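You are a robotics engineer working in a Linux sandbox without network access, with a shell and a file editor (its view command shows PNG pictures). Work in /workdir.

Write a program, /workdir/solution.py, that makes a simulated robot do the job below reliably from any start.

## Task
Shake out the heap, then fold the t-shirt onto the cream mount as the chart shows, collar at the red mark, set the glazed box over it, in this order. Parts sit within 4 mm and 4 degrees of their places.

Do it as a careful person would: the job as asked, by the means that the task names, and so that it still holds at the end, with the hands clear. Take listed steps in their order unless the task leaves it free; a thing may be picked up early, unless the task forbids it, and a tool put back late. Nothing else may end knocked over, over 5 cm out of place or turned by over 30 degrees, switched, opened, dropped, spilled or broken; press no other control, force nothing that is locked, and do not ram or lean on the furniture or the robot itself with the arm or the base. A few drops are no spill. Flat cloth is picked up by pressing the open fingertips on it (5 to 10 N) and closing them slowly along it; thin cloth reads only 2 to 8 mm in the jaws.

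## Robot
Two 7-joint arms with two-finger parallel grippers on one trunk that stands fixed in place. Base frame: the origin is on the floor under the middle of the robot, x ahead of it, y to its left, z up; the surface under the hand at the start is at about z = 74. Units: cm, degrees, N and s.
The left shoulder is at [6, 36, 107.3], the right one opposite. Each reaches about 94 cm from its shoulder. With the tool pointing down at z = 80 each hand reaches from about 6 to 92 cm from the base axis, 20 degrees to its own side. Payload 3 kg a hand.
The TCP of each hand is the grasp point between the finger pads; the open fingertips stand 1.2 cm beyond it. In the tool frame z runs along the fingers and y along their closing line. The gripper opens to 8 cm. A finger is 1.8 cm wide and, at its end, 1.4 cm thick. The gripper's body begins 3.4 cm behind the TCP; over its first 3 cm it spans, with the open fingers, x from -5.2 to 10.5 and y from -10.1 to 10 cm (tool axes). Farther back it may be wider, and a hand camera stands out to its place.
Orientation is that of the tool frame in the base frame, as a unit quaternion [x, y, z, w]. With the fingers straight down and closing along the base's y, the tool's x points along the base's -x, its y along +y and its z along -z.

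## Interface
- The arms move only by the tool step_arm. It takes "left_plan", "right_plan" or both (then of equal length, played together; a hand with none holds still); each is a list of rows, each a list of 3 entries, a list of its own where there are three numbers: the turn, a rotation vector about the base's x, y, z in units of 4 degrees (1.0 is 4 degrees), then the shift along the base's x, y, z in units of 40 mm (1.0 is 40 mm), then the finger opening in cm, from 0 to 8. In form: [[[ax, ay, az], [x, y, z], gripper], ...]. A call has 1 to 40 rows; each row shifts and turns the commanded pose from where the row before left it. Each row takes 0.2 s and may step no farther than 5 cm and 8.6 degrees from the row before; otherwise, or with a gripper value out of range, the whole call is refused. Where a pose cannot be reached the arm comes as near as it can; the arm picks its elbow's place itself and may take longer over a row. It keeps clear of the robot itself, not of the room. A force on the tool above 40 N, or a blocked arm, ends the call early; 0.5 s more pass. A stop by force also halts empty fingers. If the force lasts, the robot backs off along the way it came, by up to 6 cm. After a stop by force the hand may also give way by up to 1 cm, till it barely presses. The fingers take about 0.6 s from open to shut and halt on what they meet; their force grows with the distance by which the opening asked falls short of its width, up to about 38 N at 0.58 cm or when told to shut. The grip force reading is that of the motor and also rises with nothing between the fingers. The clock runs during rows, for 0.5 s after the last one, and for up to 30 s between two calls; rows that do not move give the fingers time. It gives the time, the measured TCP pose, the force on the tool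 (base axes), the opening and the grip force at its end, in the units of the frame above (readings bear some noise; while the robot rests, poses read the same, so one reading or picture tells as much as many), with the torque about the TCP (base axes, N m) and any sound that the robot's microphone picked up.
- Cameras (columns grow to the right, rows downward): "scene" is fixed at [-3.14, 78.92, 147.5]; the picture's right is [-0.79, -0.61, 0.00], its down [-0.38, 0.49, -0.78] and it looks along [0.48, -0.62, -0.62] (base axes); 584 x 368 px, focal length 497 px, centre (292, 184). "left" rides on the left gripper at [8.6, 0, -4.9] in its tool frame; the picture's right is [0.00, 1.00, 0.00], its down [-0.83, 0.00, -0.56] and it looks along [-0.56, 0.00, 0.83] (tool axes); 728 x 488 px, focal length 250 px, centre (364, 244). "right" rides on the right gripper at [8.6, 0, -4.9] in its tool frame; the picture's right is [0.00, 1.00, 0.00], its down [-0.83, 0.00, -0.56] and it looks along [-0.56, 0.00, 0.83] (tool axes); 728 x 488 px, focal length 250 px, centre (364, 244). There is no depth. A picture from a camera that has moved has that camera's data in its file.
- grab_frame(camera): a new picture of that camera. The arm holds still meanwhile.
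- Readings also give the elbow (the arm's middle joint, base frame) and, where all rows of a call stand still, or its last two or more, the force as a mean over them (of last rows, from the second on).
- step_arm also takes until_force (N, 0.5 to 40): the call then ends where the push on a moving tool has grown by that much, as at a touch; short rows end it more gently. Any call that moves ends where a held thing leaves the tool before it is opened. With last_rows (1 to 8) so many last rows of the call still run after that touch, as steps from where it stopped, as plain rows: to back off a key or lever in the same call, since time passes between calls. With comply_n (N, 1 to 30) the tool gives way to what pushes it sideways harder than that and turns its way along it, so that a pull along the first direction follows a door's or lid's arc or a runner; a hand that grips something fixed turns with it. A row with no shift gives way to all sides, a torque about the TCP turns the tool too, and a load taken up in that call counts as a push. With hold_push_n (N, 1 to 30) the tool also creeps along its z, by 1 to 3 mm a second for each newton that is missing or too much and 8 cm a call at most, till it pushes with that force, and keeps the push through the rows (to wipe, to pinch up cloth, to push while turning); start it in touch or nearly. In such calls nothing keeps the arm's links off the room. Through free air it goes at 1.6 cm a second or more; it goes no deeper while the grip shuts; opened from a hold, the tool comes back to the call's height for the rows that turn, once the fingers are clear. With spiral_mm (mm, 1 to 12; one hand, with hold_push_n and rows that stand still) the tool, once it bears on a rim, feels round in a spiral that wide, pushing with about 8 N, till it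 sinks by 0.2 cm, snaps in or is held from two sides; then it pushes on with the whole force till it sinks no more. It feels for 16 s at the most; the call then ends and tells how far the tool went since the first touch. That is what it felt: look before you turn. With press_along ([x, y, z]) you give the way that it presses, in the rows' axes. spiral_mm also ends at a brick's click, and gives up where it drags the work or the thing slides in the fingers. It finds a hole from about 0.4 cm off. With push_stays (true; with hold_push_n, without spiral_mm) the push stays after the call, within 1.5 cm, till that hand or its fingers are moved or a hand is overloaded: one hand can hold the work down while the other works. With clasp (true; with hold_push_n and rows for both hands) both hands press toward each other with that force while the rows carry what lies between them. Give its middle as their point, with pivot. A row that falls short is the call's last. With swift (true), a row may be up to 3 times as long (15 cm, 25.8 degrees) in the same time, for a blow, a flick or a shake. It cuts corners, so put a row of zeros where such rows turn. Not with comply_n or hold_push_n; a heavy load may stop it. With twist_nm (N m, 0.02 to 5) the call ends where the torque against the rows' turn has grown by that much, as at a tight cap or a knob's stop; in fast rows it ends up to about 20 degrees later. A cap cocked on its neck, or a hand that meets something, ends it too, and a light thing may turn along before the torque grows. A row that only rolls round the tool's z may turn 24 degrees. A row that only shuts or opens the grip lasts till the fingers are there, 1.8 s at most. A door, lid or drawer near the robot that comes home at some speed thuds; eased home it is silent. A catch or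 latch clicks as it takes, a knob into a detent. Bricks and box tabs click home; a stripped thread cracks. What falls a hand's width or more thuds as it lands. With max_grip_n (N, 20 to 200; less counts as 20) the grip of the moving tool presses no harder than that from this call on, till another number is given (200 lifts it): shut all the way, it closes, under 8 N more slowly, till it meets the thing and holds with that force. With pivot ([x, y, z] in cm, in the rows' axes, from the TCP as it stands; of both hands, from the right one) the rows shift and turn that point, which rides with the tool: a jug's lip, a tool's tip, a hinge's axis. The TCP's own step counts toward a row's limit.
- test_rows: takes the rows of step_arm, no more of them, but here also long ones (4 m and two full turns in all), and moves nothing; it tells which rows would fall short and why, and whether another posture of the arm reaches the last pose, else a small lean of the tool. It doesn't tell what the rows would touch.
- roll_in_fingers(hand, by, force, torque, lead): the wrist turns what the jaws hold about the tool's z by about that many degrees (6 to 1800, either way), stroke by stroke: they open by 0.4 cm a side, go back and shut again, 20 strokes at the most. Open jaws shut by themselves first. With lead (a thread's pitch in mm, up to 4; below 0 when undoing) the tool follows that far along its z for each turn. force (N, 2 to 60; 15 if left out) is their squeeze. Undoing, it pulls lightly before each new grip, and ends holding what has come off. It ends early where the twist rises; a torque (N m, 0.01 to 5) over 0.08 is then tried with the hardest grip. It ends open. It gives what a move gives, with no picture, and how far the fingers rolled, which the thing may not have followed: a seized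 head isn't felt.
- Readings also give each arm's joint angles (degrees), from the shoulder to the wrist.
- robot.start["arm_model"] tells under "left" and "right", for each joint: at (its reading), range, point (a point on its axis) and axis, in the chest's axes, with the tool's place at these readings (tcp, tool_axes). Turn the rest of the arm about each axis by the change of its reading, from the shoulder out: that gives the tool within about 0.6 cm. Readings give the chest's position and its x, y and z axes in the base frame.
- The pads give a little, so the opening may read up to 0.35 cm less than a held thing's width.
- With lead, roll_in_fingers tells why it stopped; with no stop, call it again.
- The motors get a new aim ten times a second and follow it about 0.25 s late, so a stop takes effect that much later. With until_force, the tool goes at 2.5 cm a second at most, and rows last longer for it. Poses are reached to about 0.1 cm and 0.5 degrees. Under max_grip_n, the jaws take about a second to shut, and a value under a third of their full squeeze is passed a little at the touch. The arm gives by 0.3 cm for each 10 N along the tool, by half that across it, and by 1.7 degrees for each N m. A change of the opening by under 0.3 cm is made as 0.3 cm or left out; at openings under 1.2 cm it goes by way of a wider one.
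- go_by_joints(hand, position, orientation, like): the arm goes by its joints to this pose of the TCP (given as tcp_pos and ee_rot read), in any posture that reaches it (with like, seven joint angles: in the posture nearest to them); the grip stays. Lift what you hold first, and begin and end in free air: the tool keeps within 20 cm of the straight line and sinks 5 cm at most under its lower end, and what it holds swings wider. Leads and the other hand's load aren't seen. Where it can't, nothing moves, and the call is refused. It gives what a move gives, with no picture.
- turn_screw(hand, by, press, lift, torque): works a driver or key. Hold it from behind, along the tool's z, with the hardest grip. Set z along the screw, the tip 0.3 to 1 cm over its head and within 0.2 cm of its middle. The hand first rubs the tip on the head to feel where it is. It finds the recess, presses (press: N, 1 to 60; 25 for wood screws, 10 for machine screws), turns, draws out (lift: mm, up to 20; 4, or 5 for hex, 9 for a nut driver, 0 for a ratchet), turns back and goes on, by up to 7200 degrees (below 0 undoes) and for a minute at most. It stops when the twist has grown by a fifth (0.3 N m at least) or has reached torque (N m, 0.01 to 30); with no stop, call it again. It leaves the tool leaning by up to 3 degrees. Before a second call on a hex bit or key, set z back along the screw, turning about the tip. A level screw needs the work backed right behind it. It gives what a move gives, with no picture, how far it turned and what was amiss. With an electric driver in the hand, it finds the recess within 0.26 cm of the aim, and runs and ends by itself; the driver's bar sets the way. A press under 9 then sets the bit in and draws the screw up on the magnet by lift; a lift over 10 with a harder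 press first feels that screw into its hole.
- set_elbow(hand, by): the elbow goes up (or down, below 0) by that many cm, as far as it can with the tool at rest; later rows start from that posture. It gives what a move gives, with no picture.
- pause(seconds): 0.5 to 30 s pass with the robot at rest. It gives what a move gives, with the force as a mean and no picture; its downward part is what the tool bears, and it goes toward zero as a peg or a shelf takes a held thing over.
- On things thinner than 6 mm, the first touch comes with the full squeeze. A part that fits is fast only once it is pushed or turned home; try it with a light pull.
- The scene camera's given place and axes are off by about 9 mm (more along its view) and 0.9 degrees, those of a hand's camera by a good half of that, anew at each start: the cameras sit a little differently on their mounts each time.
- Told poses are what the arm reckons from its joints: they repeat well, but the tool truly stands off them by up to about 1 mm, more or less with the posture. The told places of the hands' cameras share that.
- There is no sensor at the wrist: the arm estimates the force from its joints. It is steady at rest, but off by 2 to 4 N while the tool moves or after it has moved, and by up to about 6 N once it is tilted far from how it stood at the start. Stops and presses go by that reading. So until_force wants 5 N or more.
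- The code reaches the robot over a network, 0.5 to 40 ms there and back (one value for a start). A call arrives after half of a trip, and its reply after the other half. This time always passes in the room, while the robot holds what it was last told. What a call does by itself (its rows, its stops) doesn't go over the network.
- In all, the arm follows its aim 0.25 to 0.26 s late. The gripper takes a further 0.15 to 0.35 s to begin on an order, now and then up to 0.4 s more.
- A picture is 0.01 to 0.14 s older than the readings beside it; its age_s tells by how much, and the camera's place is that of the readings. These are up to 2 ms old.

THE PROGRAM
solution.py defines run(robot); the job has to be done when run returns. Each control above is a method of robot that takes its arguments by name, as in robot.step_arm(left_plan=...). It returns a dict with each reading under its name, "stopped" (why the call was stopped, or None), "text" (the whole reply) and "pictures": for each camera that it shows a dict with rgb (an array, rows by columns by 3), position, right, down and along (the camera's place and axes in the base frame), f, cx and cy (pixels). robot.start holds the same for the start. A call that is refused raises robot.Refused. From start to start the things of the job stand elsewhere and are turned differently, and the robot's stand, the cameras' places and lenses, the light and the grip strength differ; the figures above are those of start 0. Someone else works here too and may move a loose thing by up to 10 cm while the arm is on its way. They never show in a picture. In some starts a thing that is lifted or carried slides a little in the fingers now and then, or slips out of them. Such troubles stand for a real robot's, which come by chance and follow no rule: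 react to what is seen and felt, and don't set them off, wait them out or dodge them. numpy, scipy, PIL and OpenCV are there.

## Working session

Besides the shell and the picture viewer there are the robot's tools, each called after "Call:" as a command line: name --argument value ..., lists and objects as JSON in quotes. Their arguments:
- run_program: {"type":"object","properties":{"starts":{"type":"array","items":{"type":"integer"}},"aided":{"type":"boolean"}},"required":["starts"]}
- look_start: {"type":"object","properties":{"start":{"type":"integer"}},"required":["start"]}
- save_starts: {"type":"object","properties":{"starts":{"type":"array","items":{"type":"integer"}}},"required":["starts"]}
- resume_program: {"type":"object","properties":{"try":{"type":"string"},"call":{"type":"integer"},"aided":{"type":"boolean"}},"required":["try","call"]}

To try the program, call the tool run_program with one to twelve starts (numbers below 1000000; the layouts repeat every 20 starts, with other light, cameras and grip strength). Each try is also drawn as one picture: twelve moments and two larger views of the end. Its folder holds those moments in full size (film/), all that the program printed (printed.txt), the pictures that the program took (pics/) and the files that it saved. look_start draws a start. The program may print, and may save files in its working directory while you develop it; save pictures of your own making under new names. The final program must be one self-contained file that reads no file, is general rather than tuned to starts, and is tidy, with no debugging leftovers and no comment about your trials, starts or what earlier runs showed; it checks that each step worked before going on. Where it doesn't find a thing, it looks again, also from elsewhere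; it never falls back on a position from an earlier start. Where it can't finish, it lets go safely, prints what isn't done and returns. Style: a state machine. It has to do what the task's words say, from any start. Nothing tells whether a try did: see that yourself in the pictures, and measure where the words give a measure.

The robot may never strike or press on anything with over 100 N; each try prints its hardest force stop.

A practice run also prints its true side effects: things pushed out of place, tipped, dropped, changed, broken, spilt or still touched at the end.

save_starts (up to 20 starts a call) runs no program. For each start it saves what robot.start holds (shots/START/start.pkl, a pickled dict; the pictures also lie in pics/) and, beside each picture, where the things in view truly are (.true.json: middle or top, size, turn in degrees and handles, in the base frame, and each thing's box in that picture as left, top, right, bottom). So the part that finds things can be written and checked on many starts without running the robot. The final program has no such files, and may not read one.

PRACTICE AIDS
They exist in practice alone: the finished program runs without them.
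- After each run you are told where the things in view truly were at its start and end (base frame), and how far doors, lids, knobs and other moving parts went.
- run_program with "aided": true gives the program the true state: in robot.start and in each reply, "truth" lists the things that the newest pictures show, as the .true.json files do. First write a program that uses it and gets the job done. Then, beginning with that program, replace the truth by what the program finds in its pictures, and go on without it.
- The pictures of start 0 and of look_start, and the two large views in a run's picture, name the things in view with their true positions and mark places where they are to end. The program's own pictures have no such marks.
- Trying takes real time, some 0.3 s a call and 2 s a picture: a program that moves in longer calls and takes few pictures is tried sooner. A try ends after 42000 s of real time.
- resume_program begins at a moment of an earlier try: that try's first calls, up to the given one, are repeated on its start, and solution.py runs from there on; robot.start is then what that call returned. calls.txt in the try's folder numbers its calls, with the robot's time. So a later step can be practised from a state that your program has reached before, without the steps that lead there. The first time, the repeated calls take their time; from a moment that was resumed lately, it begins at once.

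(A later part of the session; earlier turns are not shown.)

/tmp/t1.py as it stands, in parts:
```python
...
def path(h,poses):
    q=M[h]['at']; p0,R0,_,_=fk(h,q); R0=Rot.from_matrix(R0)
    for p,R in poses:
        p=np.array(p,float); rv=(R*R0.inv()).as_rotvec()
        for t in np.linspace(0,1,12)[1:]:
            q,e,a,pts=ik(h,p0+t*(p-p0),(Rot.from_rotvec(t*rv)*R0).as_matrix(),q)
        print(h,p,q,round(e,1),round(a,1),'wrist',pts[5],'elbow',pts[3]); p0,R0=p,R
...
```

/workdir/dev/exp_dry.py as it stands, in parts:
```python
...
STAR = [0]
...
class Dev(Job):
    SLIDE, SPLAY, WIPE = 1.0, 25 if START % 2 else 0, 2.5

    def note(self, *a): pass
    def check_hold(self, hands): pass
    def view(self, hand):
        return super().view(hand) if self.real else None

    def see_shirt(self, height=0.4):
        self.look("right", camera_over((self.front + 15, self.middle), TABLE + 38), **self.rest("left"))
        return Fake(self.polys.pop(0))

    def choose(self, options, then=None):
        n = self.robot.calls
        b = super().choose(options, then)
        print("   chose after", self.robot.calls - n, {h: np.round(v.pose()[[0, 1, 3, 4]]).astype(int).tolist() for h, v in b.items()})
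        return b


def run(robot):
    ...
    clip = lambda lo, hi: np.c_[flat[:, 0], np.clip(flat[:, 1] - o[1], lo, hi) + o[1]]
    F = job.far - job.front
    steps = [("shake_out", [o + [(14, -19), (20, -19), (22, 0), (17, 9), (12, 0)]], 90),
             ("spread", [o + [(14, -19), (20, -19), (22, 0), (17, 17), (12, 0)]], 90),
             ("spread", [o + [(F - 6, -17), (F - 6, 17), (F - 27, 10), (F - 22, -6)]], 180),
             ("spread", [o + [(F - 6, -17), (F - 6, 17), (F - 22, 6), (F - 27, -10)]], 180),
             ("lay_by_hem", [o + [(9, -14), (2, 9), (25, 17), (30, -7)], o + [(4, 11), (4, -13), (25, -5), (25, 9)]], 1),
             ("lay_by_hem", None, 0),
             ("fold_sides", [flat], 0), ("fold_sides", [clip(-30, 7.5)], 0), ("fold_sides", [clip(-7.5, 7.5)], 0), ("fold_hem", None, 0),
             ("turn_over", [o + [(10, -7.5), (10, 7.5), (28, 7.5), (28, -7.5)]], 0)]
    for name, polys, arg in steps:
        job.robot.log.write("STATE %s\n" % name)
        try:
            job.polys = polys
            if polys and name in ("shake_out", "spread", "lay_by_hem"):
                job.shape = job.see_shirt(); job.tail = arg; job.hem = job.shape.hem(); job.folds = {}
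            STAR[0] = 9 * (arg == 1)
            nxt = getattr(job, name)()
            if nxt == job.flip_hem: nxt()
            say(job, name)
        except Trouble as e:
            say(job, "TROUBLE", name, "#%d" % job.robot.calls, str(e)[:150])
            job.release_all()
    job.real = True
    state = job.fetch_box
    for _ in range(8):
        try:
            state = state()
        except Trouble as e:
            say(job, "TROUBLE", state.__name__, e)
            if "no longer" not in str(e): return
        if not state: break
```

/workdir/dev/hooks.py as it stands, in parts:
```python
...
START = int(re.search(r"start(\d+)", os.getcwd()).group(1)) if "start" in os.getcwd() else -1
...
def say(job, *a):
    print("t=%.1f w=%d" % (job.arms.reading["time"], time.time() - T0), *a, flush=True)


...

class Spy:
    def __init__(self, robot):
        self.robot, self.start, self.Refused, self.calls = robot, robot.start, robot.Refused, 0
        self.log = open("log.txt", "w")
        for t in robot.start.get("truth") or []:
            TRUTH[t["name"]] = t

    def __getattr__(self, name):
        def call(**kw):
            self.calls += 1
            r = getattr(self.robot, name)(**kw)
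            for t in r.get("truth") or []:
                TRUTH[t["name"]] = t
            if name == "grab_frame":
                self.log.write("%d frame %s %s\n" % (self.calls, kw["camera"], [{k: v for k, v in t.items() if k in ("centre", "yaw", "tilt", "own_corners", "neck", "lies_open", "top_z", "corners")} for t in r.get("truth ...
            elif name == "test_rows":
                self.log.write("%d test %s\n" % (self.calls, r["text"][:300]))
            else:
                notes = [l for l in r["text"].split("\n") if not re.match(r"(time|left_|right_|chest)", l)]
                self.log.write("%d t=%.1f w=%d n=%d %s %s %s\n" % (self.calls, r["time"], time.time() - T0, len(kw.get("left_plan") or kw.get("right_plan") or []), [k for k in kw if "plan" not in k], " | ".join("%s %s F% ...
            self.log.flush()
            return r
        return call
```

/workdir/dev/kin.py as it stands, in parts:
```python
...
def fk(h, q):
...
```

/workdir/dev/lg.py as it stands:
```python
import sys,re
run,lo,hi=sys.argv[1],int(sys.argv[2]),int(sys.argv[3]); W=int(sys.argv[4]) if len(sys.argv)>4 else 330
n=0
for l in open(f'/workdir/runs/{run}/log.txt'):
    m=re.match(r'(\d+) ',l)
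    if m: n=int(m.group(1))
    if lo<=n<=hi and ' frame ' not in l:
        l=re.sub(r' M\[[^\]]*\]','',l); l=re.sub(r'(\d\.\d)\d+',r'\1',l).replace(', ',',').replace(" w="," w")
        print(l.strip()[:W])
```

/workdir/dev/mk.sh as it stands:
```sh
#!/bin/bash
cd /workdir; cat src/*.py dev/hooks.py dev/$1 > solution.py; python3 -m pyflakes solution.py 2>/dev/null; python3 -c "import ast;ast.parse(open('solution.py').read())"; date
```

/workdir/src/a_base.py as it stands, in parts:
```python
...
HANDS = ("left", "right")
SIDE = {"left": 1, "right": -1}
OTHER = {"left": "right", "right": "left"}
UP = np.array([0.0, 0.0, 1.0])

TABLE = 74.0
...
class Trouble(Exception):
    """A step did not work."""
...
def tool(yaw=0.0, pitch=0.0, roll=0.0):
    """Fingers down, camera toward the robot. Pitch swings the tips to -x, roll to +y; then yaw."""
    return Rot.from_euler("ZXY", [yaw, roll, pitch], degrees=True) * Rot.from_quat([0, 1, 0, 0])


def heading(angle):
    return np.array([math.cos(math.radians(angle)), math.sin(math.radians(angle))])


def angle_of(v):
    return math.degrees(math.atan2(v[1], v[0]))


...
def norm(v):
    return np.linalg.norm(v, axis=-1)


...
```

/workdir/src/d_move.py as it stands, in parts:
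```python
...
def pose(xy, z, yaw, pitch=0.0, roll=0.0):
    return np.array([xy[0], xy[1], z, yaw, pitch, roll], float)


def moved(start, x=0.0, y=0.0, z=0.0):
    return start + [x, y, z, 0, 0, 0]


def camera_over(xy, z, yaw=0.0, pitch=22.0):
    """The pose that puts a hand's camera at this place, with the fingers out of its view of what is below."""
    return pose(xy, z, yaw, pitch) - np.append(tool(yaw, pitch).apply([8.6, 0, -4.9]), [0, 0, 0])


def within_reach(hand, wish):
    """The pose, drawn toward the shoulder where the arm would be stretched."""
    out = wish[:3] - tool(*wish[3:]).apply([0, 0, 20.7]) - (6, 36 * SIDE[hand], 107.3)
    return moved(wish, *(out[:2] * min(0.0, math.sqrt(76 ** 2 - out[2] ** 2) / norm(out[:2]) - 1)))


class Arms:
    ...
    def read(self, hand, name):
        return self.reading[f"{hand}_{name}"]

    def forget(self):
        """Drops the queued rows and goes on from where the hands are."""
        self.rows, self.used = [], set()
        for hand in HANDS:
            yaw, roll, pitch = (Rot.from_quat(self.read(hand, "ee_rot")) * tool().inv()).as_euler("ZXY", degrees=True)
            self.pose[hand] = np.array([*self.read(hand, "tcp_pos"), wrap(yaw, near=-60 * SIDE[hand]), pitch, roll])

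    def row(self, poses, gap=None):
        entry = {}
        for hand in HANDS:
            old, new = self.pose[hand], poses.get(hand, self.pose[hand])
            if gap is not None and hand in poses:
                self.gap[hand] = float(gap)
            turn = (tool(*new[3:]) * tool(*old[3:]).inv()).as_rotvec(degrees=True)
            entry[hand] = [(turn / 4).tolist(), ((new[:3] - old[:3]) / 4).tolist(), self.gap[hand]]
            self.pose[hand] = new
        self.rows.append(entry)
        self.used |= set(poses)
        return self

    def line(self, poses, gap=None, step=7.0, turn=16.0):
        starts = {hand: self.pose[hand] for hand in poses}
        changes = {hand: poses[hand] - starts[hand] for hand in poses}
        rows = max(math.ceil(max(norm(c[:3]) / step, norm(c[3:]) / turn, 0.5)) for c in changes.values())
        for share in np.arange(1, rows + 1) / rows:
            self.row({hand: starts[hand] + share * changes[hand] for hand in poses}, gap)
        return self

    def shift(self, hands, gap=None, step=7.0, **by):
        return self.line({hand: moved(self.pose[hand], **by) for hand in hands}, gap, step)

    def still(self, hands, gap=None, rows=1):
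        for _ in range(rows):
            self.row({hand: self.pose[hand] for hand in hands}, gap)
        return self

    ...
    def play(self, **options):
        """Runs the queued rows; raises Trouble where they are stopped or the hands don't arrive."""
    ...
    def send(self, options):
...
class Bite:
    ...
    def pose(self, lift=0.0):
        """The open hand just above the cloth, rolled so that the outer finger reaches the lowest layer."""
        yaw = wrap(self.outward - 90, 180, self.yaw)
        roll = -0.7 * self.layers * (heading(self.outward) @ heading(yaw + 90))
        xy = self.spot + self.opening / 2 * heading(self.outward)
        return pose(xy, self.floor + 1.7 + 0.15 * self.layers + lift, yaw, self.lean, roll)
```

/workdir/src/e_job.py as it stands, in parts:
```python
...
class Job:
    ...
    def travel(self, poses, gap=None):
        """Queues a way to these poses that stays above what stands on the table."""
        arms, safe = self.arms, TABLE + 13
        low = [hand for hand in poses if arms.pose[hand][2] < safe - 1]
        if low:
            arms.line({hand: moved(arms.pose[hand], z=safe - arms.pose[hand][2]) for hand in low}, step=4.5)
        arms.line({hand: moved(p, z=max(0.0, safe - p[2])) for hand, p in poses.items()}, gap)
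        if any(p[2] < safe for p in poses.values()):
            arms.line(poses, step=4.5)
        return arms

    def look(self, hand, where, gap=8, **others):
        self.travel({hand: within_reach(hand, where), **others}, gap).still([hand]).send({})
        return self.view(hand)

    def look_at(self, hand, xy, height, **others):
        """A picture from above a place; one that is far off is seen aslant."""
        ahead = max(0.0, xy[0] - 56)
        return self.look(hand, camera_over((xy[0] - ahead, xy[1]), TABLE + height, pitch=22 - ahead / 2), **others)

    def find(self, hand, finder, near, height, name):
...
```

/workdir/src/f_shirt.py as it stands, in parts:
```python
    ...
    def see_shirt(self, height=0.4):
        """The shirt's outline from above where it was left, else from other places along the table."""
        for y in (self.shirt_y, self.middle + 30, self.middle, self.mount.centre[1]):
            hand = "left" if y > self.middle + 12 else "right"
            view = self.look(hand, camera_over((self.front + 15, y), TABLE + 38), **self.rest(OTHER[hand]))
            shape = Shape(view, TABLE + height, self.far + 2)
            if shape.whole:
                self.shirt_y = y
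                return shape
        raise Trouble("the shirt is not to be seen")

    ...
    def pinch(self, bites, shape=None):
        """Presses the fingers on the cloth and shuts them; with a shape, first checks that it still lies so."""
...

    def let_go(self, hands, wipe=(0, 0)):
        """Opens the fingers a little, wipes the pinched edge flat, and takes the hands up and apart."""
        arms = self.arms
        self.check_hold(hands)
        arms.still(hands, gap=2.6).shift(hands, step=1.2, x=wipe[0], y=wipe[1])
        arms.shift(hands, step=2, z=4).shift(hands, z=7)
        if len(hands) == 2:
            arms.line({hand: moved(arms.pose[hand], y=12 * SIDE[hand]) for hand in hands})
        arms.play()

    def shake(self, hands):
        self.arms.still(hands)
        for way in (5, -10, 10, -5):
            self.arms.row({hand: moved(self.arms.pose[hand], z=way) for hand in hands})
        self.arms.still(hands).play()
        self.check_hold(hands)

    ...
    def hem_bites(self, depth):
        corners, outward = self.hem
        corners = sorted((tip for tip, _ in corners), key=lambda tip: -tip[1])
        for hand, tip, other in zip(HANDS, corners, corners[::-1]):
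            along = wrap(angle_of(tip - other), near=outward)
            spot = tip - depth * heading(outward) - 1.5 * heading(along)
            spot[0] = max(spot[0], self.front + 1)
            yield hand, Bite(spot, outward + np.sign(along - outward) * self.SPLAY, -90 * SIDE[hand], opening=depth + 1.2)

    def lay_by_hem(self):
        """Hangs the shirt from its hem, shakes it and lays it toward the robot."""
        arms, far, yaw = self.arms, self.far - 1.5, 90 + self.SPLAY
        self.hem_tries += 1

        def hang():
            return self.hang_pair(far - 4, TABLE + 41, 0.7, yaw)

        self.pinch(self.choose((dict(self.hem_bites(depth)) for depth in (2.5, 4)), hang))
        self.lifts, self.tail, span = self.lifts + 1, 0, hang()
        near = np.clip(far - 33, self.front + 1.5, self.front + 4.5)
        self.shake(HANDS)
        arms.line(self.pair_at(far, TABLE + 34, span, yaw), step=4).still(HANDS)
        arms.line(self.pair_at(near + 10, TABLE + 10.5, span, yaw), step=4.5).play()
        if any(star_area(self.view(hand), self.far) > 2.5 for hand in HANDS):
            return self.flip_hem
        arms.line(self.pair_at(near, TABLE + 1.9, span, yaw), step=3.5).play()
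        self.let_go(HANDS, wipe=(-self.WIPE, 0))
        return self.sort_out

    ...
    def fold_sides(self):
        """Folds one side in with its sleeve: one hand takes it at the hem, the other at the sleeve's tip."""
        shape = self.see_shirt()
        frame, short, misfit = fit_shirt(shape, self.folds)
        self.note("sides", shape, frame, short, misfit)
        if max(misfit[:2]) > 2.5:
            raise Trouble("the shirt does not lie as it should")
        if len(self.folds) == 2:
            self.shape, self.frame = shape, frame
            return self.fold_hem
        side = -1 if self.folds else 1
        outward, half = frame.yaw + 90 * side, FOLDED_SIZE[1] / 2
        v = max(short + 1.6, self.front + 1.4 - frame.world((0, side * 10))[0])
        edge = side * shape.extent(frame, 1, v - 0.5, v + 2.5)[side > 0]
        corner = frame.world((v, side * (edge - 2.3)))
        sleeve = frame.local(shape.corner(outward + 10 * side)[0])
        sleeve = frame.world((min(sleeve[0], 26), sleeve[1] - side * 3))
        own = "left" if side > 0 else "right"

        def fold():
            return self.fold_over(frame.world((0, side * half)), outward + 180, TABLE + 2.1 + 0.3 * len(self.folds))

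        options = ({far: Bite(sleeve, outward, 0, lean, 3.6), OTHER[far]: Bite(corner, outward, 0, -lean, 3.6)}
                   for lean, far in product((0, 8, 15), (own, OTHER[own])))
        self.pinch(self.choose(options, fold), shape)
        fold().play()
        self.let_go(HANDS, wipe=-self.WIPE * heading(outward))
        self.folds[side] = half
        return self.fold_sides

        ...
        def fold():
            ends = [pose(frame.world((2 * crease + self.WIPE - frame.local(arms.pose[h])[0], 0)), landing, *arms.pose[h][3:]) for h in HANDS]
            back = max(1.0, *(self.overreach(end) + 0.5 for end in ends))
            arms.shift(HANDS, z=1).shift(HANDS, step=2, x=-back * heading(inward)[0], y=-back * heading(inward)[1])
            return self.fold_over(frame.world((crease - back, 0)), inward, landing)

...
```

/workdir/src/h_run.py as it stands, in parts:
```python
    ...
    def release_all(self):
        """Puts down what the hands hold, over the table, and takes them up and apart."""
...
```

```bash
cd /workdir; cat > /tmp/a.py <<'E'
import sys; sys.path.insert(0,'/workdir/dev')
from kin import *
from scipy.optimize import least_squares
R0=Rot.from_quat([0,1,0,0]).as_matrix()
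def off(h,q):
    x,R,pts,_=fk(h,q); s=np.array([6,36 if h=='left' else -36]); d=x[:2]-R[:2,2]*20.7-s; d/=np.linalg.norm(d); e=pts[3][:2]-s
    return (d[0]*e[1]-d[1]*e[0])*(1 if h=='left' else -1)
for h,y in(('left',44),('right',-44)):
  for x in (45,55):
    q=np.array([-10,-25,0,148,0,56,-10.])
    for o in (0,6,12,17,22,26):
        def f(q):
            p,R,pts,_=fk(h,q); return np.r_[p-(x,y,104),20*Rot.from_matrix(R0@R.T).as_rotvec(),off(h,q)-o]
        q=least_squares(f,q).x; print(h,x,o,q.round(),fk(h,q)[2][3].round(),np.abs(f(q)).max().round(2))
E
python3 /tmp/a.py; grep -m2 -i "elbow" runs/012_start60/calls.txt | cut -c1-200
```

```text
left 45 0 [-12. -24.   0. 148.  -0.  56. -12.] [  1.  35. 140.] 0.0
left 45 6 [ 13. -26. -24. 148. -12.  57.  -2.] [ -0.  41. 139.] 0.0
left 45 12 [ 32. -32. -42. 147. -24.  60.   8.] [ -1.  47. 137.] 0.0
left 45 17 [ 44. -39. -52. 146. -34.  65.  15.] [ -1.  52. 135.] 0.0
left 45 22 [ 54. -49. -59. 145. -43.  71.  23.] [ -1.  57. 131.] 0.0
left 45 26 [ 61. -58. -63. 144. -51.  79.  29.] [  0.  61. 127.] 0.0
left 55 0 [ -9.  -7.  -0. 131.  -0.  56.  -9.] [ 10.  37. 140.] 0.0
left 55 6 [ 51. -13. -59. 131. -13.  57.   1.] [ 10.  43. 139.] 0.0
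left 55 12 [ 68. -24. -72. 130. -26.  60.  10.] [  9.  49. 137.] 0.0
left 55 17 [ 74. -34. -76. 129. -37.  66.  18.] [  9.  54. 135.] 0.0
left 55 22 [ 79. -47. -77. 128. -48.  74.  26.] [ 10.  59. 130.] 0.0
left 55 26 [ 84. -60. -75. 126. -58.  83.  32.] [ 11.  63. 125.] 0.0
right 45 0 [-12. -24.  -0. 148.   0.  56. -12.] [  1. -35. 140.] 0.0
right 45 6 [ 13. -26. -24. 148. -12.  57.  -2.] [ -0. -41. 139.] 0.0
right 45 12 [ 32. -32. -42. 147. -24.  60.   8.] [ -1. -47. 137.] 0.0
right 45 17 [ 44. -39. -52. 146. -34.  65.  15.] [ -1. -52. 135.] 0.0
right 45 22 [ 54. -49. -59. 145. -43.  71.  23.] [ -1. -57. 131.] 0.0
right 45 26 [ 61. -58. -63. 144. -51.  79.  29.] [  0. -61. 127.] 0.0
right 55 0 [ -9.  -7.  -0. 131.   0.  56.  -9.] [ 10. -37. 140.] 0.0
right 55 6 [ 51. -13. -59. 131. -13.  57.   1.] [ 10. -43. 139.] 0.0
right 55 12 [ 68. -24. -72. 130. -26.  60.  10.] [  9. -49. 137.] 0.0
right 55 17 [ 74. -34. -76. 129. -37.  66.  18.] [  9. -54. 135.] 0.0
right 55 22 [ 79. -47. -77. 128. -48.  74.  26.] [ 10. -59. 130.] 0.0
right 55 26 [ 84. -60. -75. 126. -58.  83.  32.] [ 11. -63. 125.] 0.0
```

```bash
cd /workdir; python3 - <<'E'
p='src/d_move.py'; s=open(p).read()
s=s.replace('''def within_reach(hand, wish):
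    """The pose, drawn toward the shoulder where the arm would be stretched."""
    out = wish[:3] - tool(*wish[3:]).apply([0, 0, 20.7]) - (6, 36 * SIDE[hand], 107.3)
    return moved(wish, *(out[:2] * min(0.0, math.sqrt(76 ** 2 - out[2] ** 2) / norm(out[:2]) - 1)))
''','''def wrist(hand, where):
    """Where the wrist is, from the shoulder, when the hand has this pose."""
    return where[:3] - tool(*where[3:]).apply([0, 0, 20.7]) - SHOULDER[hand]


def within_reach(hand, wish):
    """The pose, drawn in where the arm would be stretched, or put forward where it would be cramped."""
    out = wrist(hand, wish)
    if norm(out) < 36:
        return moved(wish, x=math.sqrt(36 ** 2 - norm(out[1:]) ** 2) - out[0])
    return moved(wish, *(out[:2] * min(0.0, math.sqrt(76 ** 2 - out[2] ** 2) / norm(out[:2]) - 1)))
''')
s=s.replace('''    def row(self, poses, gap=None):
''','''    def elbow_out(self, hand):
        """How far the elbow stands outward of the upright plane through shoulder and wrist."""
        return SIDE[hand] * (self.read(hand, "elbow") - SHOULDER[hand])[:2] @ heading(angle_of(wrist(hand, self.pose[hand])) + 90)

    def swing_elbow(self, hand, like):
        try:
            self.reading = self.robot.go_by_joints(hand=hand, position=self.read(hand, "tcp_pos"),
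                                                   orientation=self.read(hand, "ee_rot"), like=like)
        except self.robot.Refused as refusal:
            raise Trouble(str(refusal)) from refusal
        finally:
            self.forget()

    def row(self, poses, gap=None):
''')
open(p,'w').write(s)
p='src/a_base.py'; s=open(p).read()
s=s.replace('''UP = np.array([0.0, 0.0, 1.0])
''','''SHOULDER = {hand: np.array([6.0, 36.0 * side, 107.3]) for hand, side in SIDE.items()}
UP = np.array([0.0, 0.0, 1.0])
''')
open(p,'w').write(s)
p='src/e_job.py'; s=open(p).read()
s=s.replace('''            arms.line({hand: moved(arms.pose[hand], z=safe - arms.pose[hand][2]) for hand in low}, step=4.5)
        arms.line({hand: moved(p, z=max(0.0, safe - p[2])) for hand, p in poses.items()}, gap)
        if any(p[2] < safe for p in poses.values()):
            arms.line(poses, step=4.5)
        return arms
''','''            arms.line({hand: moved(arms.pose[hand], z=safe - arms.pose[hand][2]) for hand in low}, step=4.5)
        arms.line({hand: within_reach(hand, moved(p, z=max(0.0, safe - p[2]))) for hand, p in poses.items()}, gap)
        if any(p[2] < safe for p in poses.values()):
            arms.line(poses, step=4.5)
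        return arms

    def spread_elbows(self):
        """With the elbows swung outward, the two arms can work close together."""
        arms = self.arms
        cramped = [hand for hand in HANDS if arms.elbow_out(hand) < self.OUT or arms.read(hand, "joint angles")[1] < 0]
        if cramped:
            self.travel({hand: pose((54, 42 * side), TABLE + 37, 0) for hand, side in SIDE.items()}).play()
        for hand in cramped:
            arms.swing_elbow(hand, self.LIKE)
''')
s=s.replace('''self.travel({hand: within_reach(hand, where), **others}, gap).still([hand]).send({})''','''self.travel({hand: within_reach(hand, where), **others}, gap).still([hand]).send({})''')
open(p,'w').write(s)
p='src/f_shirt.py'; s=open(p).read()
s=s.replace('''        for y in (self.shirt_y, self.middle + 30''','''        self.spread_elbows()
        for y in (self.shirt_y, self.middle + 30''')
old=s[s.index('    def let_go('):s.index('    def shake(')]
new='''    def leave(self, hands, wipe=(0, 0)):
        """Queues rows that open the fingers a little, wipe the pinched edge flat, and take the hands up and apart."""
        arms, apart = self.arms, 10 * (len(hands) - 1)
        arms.still(hands, gap=2.6).shift(hands, step=1.3, x=wipe[0], y=wipe[1]).shift(hands, step=2, z=4)
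        return arms.line({hand: within_reach(hand, moved(arms.pose[hand], y=apart * SIDE[hand], z=8)) for hand in hands}, step=4.9)

    def let_go(self, hands, wipe=(0, 0)):
        self.check_hold(hands)
        self.leave(hands, wipe).play()

'''
s=s.replace(old,new)
s=s.replace('''        self.pinch(self.choose(options, fold), shape)
        fold().play()
        self.let_go(HANDS, wipe=-self.WIPE * heading(outward))''','''        wipe = -self.WIPE * heading(outward)
        self.pinch(self.choose(options, lambda: fold() and self.leave(HANDS, wipe)), shape)
        fold().play()
        self.let_go(HANDS, wipe)''')
s=s.replace("outward + np.sign(along - outward) * self.SPLAY, -90","outward, -90").replace("90 + self.SPLAY","90")
open(p,'w').write(s)

p='dev/hooks.py'; s=open(p).read()
s=s.replace('''np.round(r[h + "_joint angles"]).astype(int).tolist()) for h in HANDS if h + "_plan" in kw), notes or ""))''','''np.round(r[h + "_joint angles"]).astype(int).tolist(), eout(r, h)) for h in HANDS if h + "_plan" in kw or kw.get("hand") == h), notes or ""))''')
s=s.replace('g%.2f/%.0f J%s" % (h[0], r[h + "_tcp_pos"]','g%.2f/%.0f J%s E%.0f" % (h[0], r[h + "_tcp_pos"]')
s=s.replace('''if not re.match(r"(time|left_|right_|chest)", l)]''','''if not re.match(r"(time|left_|right_|chest|left joints allow|right joints allow|head pan)", l)]''')
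s=s.replace('''class Spy:''','''def eout(r, h):
    w = np.array(r[h + "_tcp_pos"]) - Rot.from_quat(r[h + "_ee_rot"]).apply([0, 0, 20.7]) - SHOULDER[h]
    return SIDE[h] * (np.array(r[h + "_elbow"]) - SHOULDER[h])[:2] @ heading(angle_of(w) + 90)


class Spy:''')
open(p,'w').write(s)

p='dev/exp_dry.py'; s=open(p).read()
s=s.replace('''    SLIDE, SPLAY, WIPE = 1.0, 25 if START % 2 else 0, 2.5
''','''    SLIDE, WIPE = 1.0, 2.5
    LIKE = [[-112, 24, 108, 130, -26, 60, 10], [-106, 34, 104, 129, -37, 66, 18], [-101, 47, 103, 128, -48, 74, 26]][START // 20 % 3]
    OUT = [5, 9, 13][START // 20 % 3]
''')
s=s.replace('''        self.look("right", camera_over((self.front + 15, self.middle)''','''        self.spread_elbows()
        self.look("right", camera_over((self.front + 15, self.middle)''')
s=s.replace('''        print("   chose after", self.robot.calls - n, {h: np.round(v.pose()[[0, 1, 3, 4]]).astype(int).tolist() for h, v in b.items()})''','''        if self.robot.calls - n > 1: print("   chose after", self.robot.calls - n, "#%d" % n)''')
s=s.replace('''            STAR[0] = 9 * (arg == 1)
''','''            STAR[0] = 9 * (arg == 1)
            if name == "fold_sides": job.folds = [{}, {1: 7.5}, {1: 7.5, -1: 7.5}][arg // 2]
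''').replace('("fold_sides", [clip(-30, 7.5)], 0), ("fold_sides", [clip(-7.5, 7.5)], 0)','("fold_sides", [clip(-30, 7.5)], 2), ("fold_sides", [clip(-7.5, 7.5)], 4)')
s=s.replace("            say(job, name)\n","")
s=s.replace('''            job.release_all()
    job.real = True''','''            job.release_all()
    if START % 20: return
    job.real = True''')
open(p,'w').write(s)
E
dev/mk.sh exp_dry.py
```

```text
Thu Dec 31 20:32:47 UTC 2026
```

Call:
run_program --starts '[60,80,100,67,87,107,68,88,108]' --aided true

```text
start 60: the program ran to its end; ended at 312 s after 148 calls; force stops 1, the hardest at 55 N; side effects: none; picture: runs/013_start60/film.png
truly, at the start (base frame, cm): baby t-shirt middle [45.0, 25.0, 77.1], its own corners (two of the hem, then the upper outer ends) [[41.8, 22.7, 74.1], [40.0, 29.7, 74.1], [41.1, 31.1, 74.1], [51.4, 20.1, 74.1]], the middle of its top edge [45.3, 29.2, 77.8], 21% lying open; glazed box middle [49.3, -11.6, 77.5], turned -11.0 degrees; folding chart middle [68.3, 25.2, 87.3], turned -90.0 degrees; cream mount middle [44.0, 58.5, 75.0], turned -90.0 degrees; box frame back middle [44.0, 58.5, 74.4], turned -90.0 degrees
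truly, at the end (base frame, cm): baby t-shirt middle [72.9, 67.1, 77.6], its own corners (two of the hem, then the upper outer ends) [[70.0, 63.1, 74.6], [67.4, 68.4, 74.5], [68.4, 69.8, 74.5], [79.2, 62.0, 75.1]], the middle of its top edge [73.5, 73.4, 74.7], 21% lying open; glazed box middle [44.2, 58.5, 78.4], turned -90.0 degrees; cream mount middle [44.2, 58.6, 75.0], turned -90.0 degrees; box frame back middle [44.2, 58.6, 74.4], turned -90.0 degrees; folding chart middle [68.3, 25.2, 87.3], turned -90.0 degrees; card tray middle [69.6, 70.5, 76.7], turned 88.0 degrees
t=44.8 w=110 far 35.8 front 23.0 box [ 71.5 -19.6]
t=169.0 w=633 TROUBLE lay_by_hem #81 a hand did not reach its place
t=170.3 w=635 TROUBLE lay_by_hem #84 the hands can't get at the cloth
   chose after 2 #99
t=208.9 w=698 TROUBLE fold_sides #102 stopped in row 10 (right hand): the force on the tool passed its limit at 55 N (the readings are from after the stop) (hand on the other arm); the com
   chose after 2 #104
   seated? [44.21 58.46] -0.26 [81.99 81.94 82.02 81.97]

start 80: the program ran to its end; ended at 351 s after 157 calls; force stops 1, the hardest at 40 N; side effects: none; picture: runs/013_start80/film.png
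truly, at the start (base frame, cm): baby t-shirt middle [45.0, 25.0, 77.1], its own corners (two of the hem, then the upper outer ends) [[41.8, 22.7, 74.1], [40.0, 29.7, 74.1], [41.1, 31.1, 74.1], [51.4, 20.1, 74.1]], the middle of its top edge [45.3, 29.2, 77.8], 21% lying open; glazed box middle [49.3, -11.6, 77.5], turned -11.0 degrees; cream mount middle [44.0, 58.5, 75.0], turned -90.0 degrees; box frame back middle [44.0, 58.5, 74.4], turned -90.0 degrees; folding chart middle [68.3, 25.2, 87.3], turned -90.0 degrees; card tray middle [69.6, 70.5, 76.7], turned 88.0 degrees
truly, at the end (base frame, cm): baby t-shirt middle [73.1, 67.0, 77.2], its own corners (two of the hem, then the upper outer ends) [[71.6, 62.3, 74.6], [67.1, 67.5, 74.6], [68.6, 69.0, 74.5], [78.6, 60.3, 74.7]], the middle of its top edge [72.3, 72.9, 74.6], 22% lying open; glazed box middle [43.9, 58.5, 78.4], turned -90.0 degrees; cream mount middle [43.9, 58.5, 75.0], turned -90.0 degrees; box frame back middle [44.0, 58.5, 74.4], turned -90.0 degrees; folding chart middle [68.3, 25.2, 87.3], turned -90.0 degrees; card tray middle [69.6, 70.5, 76.7], turned 88.0 degrees
t=46.8 w=123 far 35.8 front 23.0 box [ 71.6 -19.4]
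t=95.8 w=494 TROUBLE spread #52 stopped in row 9 (left hand): the force on the tool passed its limit at 40 N (the readings are from after the stop); the commanded pose is now the mea
   chose after 2 #113
   seated? [43.83 58.45] -0.12 [81.98 81.93 81.97 81.92]

start 100: the program ran to its end; ended at 358 s after 163 calls; force stops 0; side effects: none; picture: runs/013_start100/film.png
truly, at the start (base frame, cm): baby t-shirt middle [45.0, 25.0, 77.1], its own corners (two of the hem, then the upper outer ends) [[41.8, 22.7, 74.1], [40.0, 29.7, 74.1], [41.1, 31.1, 74.1], [51.4, 20.1, 74.1]], the middle of its top edge [45.3, 29.2, 77.8], 21% lying open; glazed box middle [49.3, -11.6, 77.5], turned -11.0 degrees; folding chart middle [68.3, 25.2, 87.3], turned -90.0 degrees; cream mount middle [44.0, 58.5, 75.0], turned -90.0 degrees; box frame back middle [44.0, 58.5, 74.4], turned -90.0 degrees
truly, at the end (base frame, cm): baby t-shirt middle [72.4, 67.2, 77.2], its own corners (two of the hem, then the upper outer ends) [[70.2, 62.5, 74.6], [66.2, 67.6, 74.6], [67.9, 68.6, 74.8], [78.5, 61.3, 74.6]], the middle of its top edge [71.6, 73.1, 74.7], 22% lying open; glazed box middle [44.0, 58.5, 78.4], turned -90.0 degrees; cream mount middle [44.1, 58.6, 75.0], turned -90.0 degrees; box frame back middle [44.1, 58.5, 74.4], turned -90.0 degrees; folding chart middle [68.3, 25.2, 87.3], turned -90.0 degrees; card tray middle [69.6, 70.5, 76.7], turned 88.0 degrees
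t=47.5 w=124 far 35.2 front 23.5 box [ 70.9 -19.6]
   chose after 2 #117
   seated? [44.14 58.35] 0.26 [81.98 81.84 81.88 81.74]

start 67: the program ran to its end; ended at 290 s after 133 calls; force stops 0; side effects: none; picture: runs/013_start67/film.png
truly, at the start (base frame, cm): baby t-shirt middle [44.9, 26.0, 77.2], its own corners (two of the hem, then the upper outer ends) [[49.8, 29.3, 74.2], [45.7, 28.4, 74.2], [36.9, 31.5, 74.5], [48.1, 17.3, 74.1]], the middle of its top edge [36.6, 21.5, 75.0], 24% lying open; glazed box middle [42.6, -12.0, 77.5], turned 176.0 degrees; folding chart middle [66.0, 23.2, 87.3], turned -90.0 degrees; cream mount middle [44.0, 58.5, 75.0], turned -90.0 degrees; box frame back middle [44.0, 58.5, 74.4], turned -90.0 degrees
truly, at the end (base frame, cm): baby t-shirt middle [71.9, 66.7, 77.4], its own corners (two of the hem, then the upper outer ends) [[73.3, 73.7, 74.6], [73.9, 67.6, 76.6], [65.4, 68.6, 74.5], [81.0, 65.4, 74.5]], the middle of its top edge [70.0, 61.2, 75.6], 21% lying open; glazed box middle [71.0, -19.5, 77.5], turned 180.0 degrees; cream mount middle [44.0, 58.5, 75.0], turned -90.0 degrees; box frame back middle [44.0, 58.5, 74.4], turned -90.0 degrees; card tray middle [73.1, 64.6, 76.7], turned 88.0 degrees
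t=46.1 w=114 far 33.2 front 23.0 box [ 71.  -19.5]
t=187.1 w=622 TROUBLE lay_by_hem #86 a hand did not reach its place
t=188.4 w=625 TROUBLE lay_by_hem #89 the hands can't get at the cloth
   chose after 3 #103
   chose after 2 #115

start 87: the program ran to its end; ended at 302 s after 132 calls; force stops 0; side effects: none; picture: runs/013_start87/film.png
truly, at the start (base frame, cm): baby t-shirt middle [44.9, 26.0, 77.2], its own corners (two of the hem, then the upper outer ends) [[49.8, 29.3, 74.2], [45.7, 28.4, 74.2], [36.9, 31.5, 74.5], [48.1, 17.3, 74.1]], the middle of its top edge [36.6, 21.5, 75.0], 24% lying open; glazed box middle [42.6, -12.0, 77.5], turned 176.0 degrees; folding chart middle [66.0, 23.2, 87.3], turned -90.0 degrees; cream mount middle [44.0, 58.5, 75.0], turned -90.0 degrees; box frame back middle [44.0, 58.5, 74.4], turned -90.0 degrees
truly, at the end (base frame, cm): baby t-shirt middle [71.2, 66.0, 77.0], its own corners (two of the hem, then the upper outer ends) [[73.1, 74.9, 74.6], [73.1, 65.5, 76.3], [64.7, 66.6, 74.5], [79.1, 69.5, 74.5]], the middle of its top edge [71.0, 62.6, 74.6], 23% lying open; glazed box middle [71.1, -19.6, 77.5], turned -180.0 degrees; cream mount middle [44.0, 58.5, 75.0], turned -90.0 degrees; box frame back middle [44.0, 58.5, 74.4], turned -90.0 degrees; card tray middle [73.1, 64.6, 76.7], turned 88.0 degrees
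t=46.2 w=120 far 33.2 front 23.0 box [ 71.  -19.6]
   chose after 2 #115

start 107: the program ran to its end; ended at 281 s after 128 calls; force stops 0; side effects: none; picture: runs/013_start107/film.png
truly, at the start (base frame, cm): baby t-shirt middle [44.9, 26.0, 77.2], its own corners (two of the hem, then the upper outer ends) [[49.8, 29.3, 74.2], [45.7, 28.4, 74.2], [36.9, 31.5, 74.5], [48.1, 17.3, 74.1]], the middle of its top edge [36.6, 21.5, 75.0], 24% lying open; glazed box middle [42.6, -12.0, 77.5], turned 176.0 degrees; cream mount middle [44.0, 58.5, 75.0], turned -90.0 degrees; box frame back middle [44.0, 58.5, 74.4], turned -90.0 degrees; folding chart middle [66.0, 23.2, 87.3], turned -90.0 degrees
truly, at the end (base frame, cm): baby t-shirt middle [71.7, 66.8, 77.4], its own corners (two of the hem, then the upper outer ends) [[75.8, 72.5, 74.5], [73.0, 67.8, 76.0], [63.9, 68.9, 74.5], [78.9, 63.5, 74.5]], the middle of its top edge [68.9, 62.5, 75.2], 22% lying open; glazed box middle [71.7, -19.5, 77.5], turned 180.0 degrees; folding chart middle [66.0, 23.2, 87.3], turned -90.0 degrees
t=46.5 w=124 far 32.8 front 23.5 box [ 71.8 -19.5]
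t=277.2 w=878 TROUBLE fold_hem #124 a hand did not reach its place
t=280.1 w=883 TROUBLE turn_over #127 a hand did not reach its place

start 68: the program ran to its end; ended at 276 s after 124 calls; force stops 1, the hardest at 40 N; side effects: none; picture: runs/013_start68/film.png
truly, at the start (base frame, cm): baby t-shirt middle [55.1, 35.0, 77.1], its own corners (two of the hem, then the upper outer ends) [[58.2, 37.3, 74.1], [60.0, 30.3, 74.1], [58.9, 28.9, 74.1], [48.6, 39.9, 74.1]], the middle of its top edge [54.7, 30.8, 77.8], 21% lying open; glazed box middle [52.3, 9.5, 77.5], turned -157.0 degrees
truly, at the end (base frame, cm): baby t-shirt middle [70.1, 76.7, 79.2], its own corners (two of the hem, then the upper outer ends) [[71.2, 81.0, 74.1], [75.5, 75.1, 74.6], [73.3, 74.7, 76.5], [63.8, 82.7, 74.1]], the middle of its top edge [71.1, 71.8, 79.2], 20% lying open; glazed box middle [81.6, -9.5, 77.5], turned 180.0 degrees; cream mount middle [54.0, 68.5, 75.0], turned -90.0 degrees; box frame back middle [54.0, 68.5, 74.4], turned -90.0 degrees; card tray middle [82.4, 73.6, 76.7], turned 83.0 degrees
t=48.8 w=128 far 37.8 front 33.0 box [81.8 -9.4]
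t=117.2 w=555 TROUBLE spread #59 stopped in row 8 (left hand): the force on the tool passed its limit at 40 N (the readings are from after the stop); the commanded pose is now the mea
   chose after 2 #100

start 88: the program ran to its end; ended at 260 s after 121 calls; force stops 0; side effects: none; picture: runs/013_start88/film.png
truly, at the start (base frame, cm): baby t-shirt middle [55.1, 35.0, 77.1], its own corners (two of the hem, then the upper outer ends) [[58.2, 37.3, 74.1], [60.0, 30.3, 74.1], [58.9, 28.9, 74.1], [48.6, 39.9, 74.1]], the middle of its top edge [54.7, 30.8, 77.8], 21% lying open; glazed box middle [52.3, 9.5, 77.5], turned -157.0 degrees; cream mount middle [54.0, 68.5, 75.0], turned -90.0 degrees; box frame back middle [54.0, 68.5, 74.4], turned -90.0 degrees
truly, at the end (base frame, cm): baby t-shirt middle [70.4, 76.1, 79.1], its own corners (two of the hem, then the upper outer ends) [[72.3, 79.8, 77.1], [75.4, 76.0, 74.6], [73.1, 75.1, 76.0], [64.4, 81.8, 74.1]], the middle of its top edge [71.3, 71.0, 79.6], 21% lying open; glazed box middle [81.6, -9.6, 77.5], turned 180.0 degrees; cream mount middle [54.0, 68.5, 75.0], turned -90.0 degrees; box frame back middle [54.0, 68.5, 74.4], turned -90.0 degrees; card tray middle [82.4, 73.6, 76.7], turned 83.0 degrees
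t=47.6 w=126 far 37.2 front 33.5 box [81.8 -9.6]

start 108: the program ran to its end; ended at 262 s after 121 calls; force stops 0; side effects: none; picture: runs/013_start108/film.png
truly, at the start (base frame, cm): baby t-shirt middle [55.1, 35.0, 77.1], its own corners (two of the hem, then the upper outer ends) [[58.2, 37.3, 74.1], [60.0, 30.3, 74.1], [58.9, 28.9, 74.1], [48.6, 39.9, 74.1]], the middle of its top edge [54.7, 30.8, 77.8], 21% lying open; glazed box middle [52.3, 9.5, 77.5], turned -157.0 degrees; cream mount middle [54.0, 68.5, 75.0], turned -90.0 degrees; box frame back middle [54.0, 68.5, 74.4], turned -90.0 degrees
truly, at the end (base frame, cm): baby t-shirt middle [70.7, 76.3, 79.1], its own corners (two of the hem, then the upper outer ends) [[73.1, 79.5, 78.5], [76.5, 77.1, 74.6], [73.3, 73.8, 75.2], [64.0, 81.7, 74.2]], the middle of its top edge [71.0, 70.9, 79.4], 21% lying open; glazed box middle [81.5, -9.6, 77.5], turned 180.0 degrees; cream mount middle [54.0, 68.5, 75.0], turned -90.0 degrees; box frame back middle [54.0, 68.5, 74.4], turned -90.0 degrees; card tray middle [82.4, 73.6, 76.7], turned 83.0 degrees
t=50.5 w=127 far 37.2 front 33.5 box [81.7 -9.7]
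```

```bash
cd /workdir; python3 dev/lg.py 013_start80 50 53 330; python3 dev/lg.py 013_start68 57 60 330;  python3 dev/lg.py 013_start60 99 102 420; python3 dev/lg.py 013_start107 118 127 380
```

```text
50 test every row is in reach
51 t=93.5 w489 n=10 ['swift'] l [39.9,15.8,75.9] F[-1.1,-1.0,-1.4] g4.4/0 J[-25,31,41,148,-68,20,79] E15 | r [39.5,-18.7,76.0] F[-0.3,-0.7,0.3] g4.4/0 J[-17,25,30,152,-62,12,73] E11
52 t=95.8 w494 n=9 ['hold_push_n'] l [39.9,13.8,75.2] F[-0.3,0.1,-0.1] g0.0/0 J[-21,33,40,146,-69,21,82] E15 | r [39.5,-16.5,75.2] F[0.2,-0.3,0.2] g0.0/22 J[-13,27,29,149,-63,13,76] E11 ['stops so far: 1,the hardest at 40 N','stopped in row 9 (left hand): the force on the tool passed its limit at 40 N (the readings are from afte
53 t=98.5 w499 n=7 ['swift'] l [39.9,20.0,88.0] F[-0.4,-2.3,-0.8] g3.5/0 J[-84,26,99,158,-45,35,56] E14 | r [39.6,-20.0,88.0] F[0.0,-1.2,-1.7] g3.5/0 J[-92,18,109,160,-33,29,48] E10 ['stops so far: 1,the hardest at 40 N']
STATE spread
57 test every row is in reach
58 t=115.2 w552 n=11 ['swift'] l [44.5,11.7,76.0] F[-0.6,1.6,-0.6] g4.4/0 J[-10,32,34,139,-56,21,-17] E12 | r [63.2,-12.7,75.9] F[0.7,1.2,1.1] g4.4/0 J[-13,49,35,108,-42,37,48] E12
59 t=117.2 w555 n=9 ['hold_push_n'] l [46.0,11.8,75.3] F[-0.4,1.8,1.2] g0.0/30 J[-10,34,33,136,-55,22,-19] E12 | r [63.2,-11.2,75.5] F[0.0,0.3,0.3] g0.0/27 J[-11,50,34,106,-42,37,49] E12 ['stops so far: 1,the hardest at 40 N','stopped in row 8 (left hand): the force on the tool passed its limit at 40 N (the readings are from aft
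60 t=120.1 w561 n=8 ['swift'] l [46.0,23.5,88.0] F[-0.5,0.2,-0.7] g3.5/0 J[-53,-2,71,153,2,27,-74] E-1 | r [63.2,-16.5,88.0] F[-0.1,1.3,0.8] g3.5/0 J[-24,33,45,114,-31,45,39] E11 ['stops so far: 1,the hardest at 40 N']
STATE spread
99 t=205.7 w690 n=8 ['swift'] l [44.9,43.9,104.0] F[2.4,2.0,-2.5] g7.9/0 J[-46,-28,33,148,18,58,-26] E-9 | r [44.1,0.0,104.2] F[1.0,-1.4,-0.5] g7.9/0 J[-92,-12,128,111,21,81,28] E-4
100 test left hand would fall short: row 29,30 (row 29: the arm would meet the other arm; short by 1.2 cm and 0.0 degrees; another posture of the arm reaches the last pose)
right hand would fall short: row 30 (row 30: the arm would meet the other arm; short by 3.3 cm and 0.0 degrees; another posture of the
101 test every row is in reach
102 t=208.9 w698 n=12 ['swift'] l [44.3,-9.1,86.9] F[1.4,3.1,-1.3] g3.5/0 J[2,38,51,114,-40,50,75] E13 | r [36.9,-20.3,87.3] F[0.4,-0.6,-0.7] g3.5/0 J[-107,15,126,165,-24,25,43] E7 ['stops so far: 1,the hardest at 55 N','stopped in row 10 (right hand): the force on the tool passed its limit at 55 N (the readings are from after the stop) (hand on the other arm); the commanded pose is now the measured one']
118 test every row is in reach
119 t=263.2 w855 n=10 ['swift'] l [23.2,5.9,84.3] F[0.9,-0.6,0.6] g4.0/0 J[-53,7,102,169,-35,6,-7] E5 | r [23.2,-5.9,84.3] F[1.9,0.4,0.9] g4.0/0 J[12,-4,57,168,37,6,-58] E-3
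120 t=265.7 w859 n=3 [] l [23.2,5.8,76.3] F[0.4,-0.3,2.2] g4.0/0 J[35,22,8,150,-106,-1,58] E7 | r [23.2,-5.8,76.2] F[2.1,-0.1,1.3] g4.0/0 J[53,19,6,166,-1,-13,-31] E1
121 t=268.0 w862 n=9 ['hold_push_n'] l [25.2,5.7,75.9] F[0.0,0.5,2.3] g0.0/17 J[35,24,5,149,-102,-2,52] E6 | r [25.3,-5.7,75.4] F[1.8,-2.1,2.7] g0.0/17 J[50,22,5,163,-3,-13,-33] E1
122 t=274.0 w872 n=18 [] l [44.7,5.8,77.0] F[2.3,0.4,-0.1] g0.0/16 J[46,42,-18,108,-144,-30,92] E-2 | r [44.5,-5.6,77.1] F[2.6,-0.1,1.1] g0.0/16 J[16,28,17,141,-19,7,-41] E5
123 t=276.2 w876 n=8 [] l [47.0,6.6,81.6] F[-0.1,-1.9,2.0] g2.5/0 J[36,37,-6,104,-163,-33,108] E-0 | r [47.0,-9.0,83.7] F[2.0,0.9,1.0] g2.5/0 J[0,17,30,143,-10,16,-53] E5 ['left hand out of reach,approached as far as the arm can: row 6 (row 6: joint 5,6 at its end (1 is at the shoulder); short by 3.2 cm and 1.0 degrees)']
124 t=277.2 w878 n=4 [] l [46.9,9.8,83.9] F[0.3,-1.8,-0.9] g2.5/0 J[33,32,-6,109,-163,-33,104] E-0 | r [46.9,-12.4,86.4] F[2.5,0.9,0.2] g2.5/0 J[-9,10,37,147,-1,19,-63] E3 ['left hand out of reach,approached as far as the arm can: row 2 (row 2: joint 5,6 at its end (1 is at the shoulder); short by 2.0 cm and 1.0 degrees)']
125 t=278.6 w880 n=5 ['swift'] l [46.8,9.8,84.8] F[-0.1,0.3,2.0] g3.5/0 J[34,30,-7,110,-163,-33,104] E-0 | r [47.0,-12.3,87.1] F[3.7,-0.4,0.2] g3.5/0 J[-10,9,38,147,1,20,-64] E3 ['left hand out of reach,approached as far as the arm can: row 2 (row 2: joint 5,6 at its end (1 is at the shoulder); short by 1.2 cm and 1.0 degrees)']
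STATE turn_over
126 t=279.2 w881 n=7 ['swift'] l [46.7,9.9,85.7] F[0.9,-1.3,0.6] g3.5/0 J[34,29,-7,111,-162,-33,104] E-0 | r [47.0,-12.3,87.1] F[2.8,1.4,1.3] g3.5/0 J[-10,9,38,147,1,20,-64] E3 ['left hand out of reach,approached as far as the arm can: row 1 (row 1: joint 5,6 at its end (1 is at the shoulder); short by 1.3 cm and 1.0 degrees)']
127 t=280.1 w883 n=16 [] l [46.8,11.2,86.6] F[1.7,-1.0,0.1] g3.5/0 J[34,27,-9,113,-162,-33,106] E-1 | r [47.4,-14.2,88.7] F[2.4,1.2,0.9] g3.5/0 J[-12,5,38,148,5,22,-63] E2 ['left hand out of reach,approached as far as the arm can: row 1 (row 1: joint 5,6 at its end (1 is at the shoulder); short by 0.9 cm and 2.0 degrees)']
```

```bash
cd /workdir; cat > dev/el.py <<'E'
import sys,re
for run in sys.argv[1:]:
    print('==',run); out=''
    for l in open(f'/workdir/runs/{run}/log.txt'):
        if l.startswith('STATE'): print(out); out=l.split()[1][:10]+': '; continue
        if l.startswith('TROUBLE'): out+=' TROUBLE'; continue
        if ' frame ' in l: continue
        if ' test ' in l:
            if 'fall short' in l: out+=' [x]'
            continue
        m=re.match(r'(\d+) t=([\d.]+)',l)
        es=re.findall(r'([lr]) \[.*?E(-?\d+)',l)
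        out+=' '+('J' if "'like'" in l else '')+'/'.join(e for _,e in es)+('!' if 'out of reach' in l else '')
    print(out)
E
python3 dev/el.py 013_start80 013_start100 013_start87 013_start88 | cut -c1-200
```

```text
== 013_start80
 0/-0 0 7 1 -0 -0 2 1 -0 -1 -1 -2 -2 -2 -2 -2 1 -0 -0 -0 -0 -2 -0 0/8
shake_out:  -1/4 J17 J18 22/-8 -12/24 -13 20 16 16
spread:  23/-8 15/11 15/11 14/10
spread:  24/10 24/12 24/13 19/-15 16/12 13/7
spread:  16/-7 J18 21/-8 15/14 15/14 18/14 14/-15 10/-11
lay_by_hem:  -9/-11 J18 -12/-8 -13/16 -13/17 -4/12 3/8 -11/15 -16/20 -16 -14/15 J18 22/-5
lay_by_hem:  21/-8 21/-9 17/-3 19/2 21/8 -2/-4
fold_sides:  -2/-5 J18 J18 22/-8 14/-9 16/-12 16/-12 17/-12 14/-10
fold_sides:  21/-3 J18 25/-9 -9/8 -12/10 -12/11 -11/12 -9/7
fold_sides:  -3/-5 J18 J18 22/-8
fold_hem:  [x] 4/4 6/5 6/5 12/14 13/15
turn_over:  15/8 -4/-8 -8 -8 -11 -15 -17 8 13 17 17 13 11 -5 -10 -8 -10 -11 -12 -10 -26 -29 -11 -18 -17 -17 -16 -18
== 013_start100
 -0/0 -0 13 1 -3 0 2 1 -0 -1 -1 -2 -2 -2 -2 -1 1 0 0 -0 -0 -2 -0 2/7
shake_out:  6/4 J21 J21 25/13 16/25 16 22 18 18
spread:  25/12 20/14 21/15 22/18 19/15 17/11
spread:  19/15 J21 23/13 24/15 24/16 19/18 15/14 12/10
spread:  16/15 J21 J21 25/13 21/23 21/23 22/18 19/15 18/11
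lay_by_hem:  20/15 J21 24/13 21/26 21/26 18/18 21/21 15/22 -11/24 -10 16/20 J21 25/11
lay_by_hem:  27/13 27/14 21/13 26/10 27/13 -3/-3
fold_sides:  -2/-2 J21 J21 25/13 20/12 21/13 21/13 20/12 20/-9
fold_sides:  23/-2 J21 27/13 11/14 13/16 13/16 12/16 -8/14
fold_sides:  -2/21 J21 25/12
fold_hem:  [x]  4/-2 5/13 5/12 14/6 16/2
turn_over:  12/-7 J21 17/13 -5/26 -8 -9 -12 -16 -18 15 19 24 24 23 23 30 -11 -8 -11 -11 -12 -10 -26 -29 -11 -18 -17 -16 -16 -17
== 013_start87
 0/-0 0 8 1 -0 -0 3 0 -0 -0 -0 -1 -1 -1 -1 -1 1 0 0 0 0 -1 -0 0/7
shake_out:  -0/3 J18 J18 22/-8 -12/23 -13 19 16 16
spread:  23/-8 15/11 16/11 20/16 16/12 12/4
spread:  17/-7 J18 21/-8 19/12 19/12 17/-15 13/12 7/5
spread:  -9/-7 J18 J18 22/-9 17/13 17/14 19/14 15/-15 10/-10
lay_by_hem:  15/-11 J18 20/-8 11/17 11/17 -4/14 1/10 -10/16 -15/21 -15 -12/16 J18 23/-6
lay_by_hem:  22/-21 22/-22 19/-14 20/-14 22/-15 -1/-11
fold_sides:  -1/-14 J18 J18 22/-9 14/-10 16/-12 16/-12 17/-12 14/10
fold_sides:  25/13 -9/14 -12/16 -12/17 -12/17 8/15
fold_sides:  21/21 J18 22/12
fold_hem:  [x] 4/-3 6/13 6/12 14/6 16/2
turn_over:  12/-12 J18 17/-8 -5/24 -8 -8 -11 -15 -17
== 013_start88
 0/0 0 3 -5 -8 0 1 1 1 1 2 1 1 -1 -1 -1 1 2 2 2 2 -0 -0 -9/1
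shake_out:  8/2 J18 J18 18/12 16/15 16 17 17 17
spread:  19/11 19/14 19/14 17/10 16/13 16/12
spread:  15/11 20/13 20/12 12/-6 14/11 12/10
spread:  -6/10 13/17 13/17 -10/-7 12/12 10/11
lay_by_hem:  -3/10 -12/18 -12/18 -9/10 -11/15 -7/17 -16/12 -16 -18/14 J18 19/-9
lay_by_hem:  24/-11 24/-12 15/-9 23/-12 24/-12 23/-9
fold_sides:  17/-10 J18 17/12 17/14 18/15 18/15 17/14 17/5
fold_sides:  20/21 J18 20/12 14/14 15/15 15/15 14/14 9/14
fold_sides:  20/12
fold_hem:  25/20 27/21 26/21 23/19 23/20
turn_over:  18/11 19/-6 20 20 10 11 7
```

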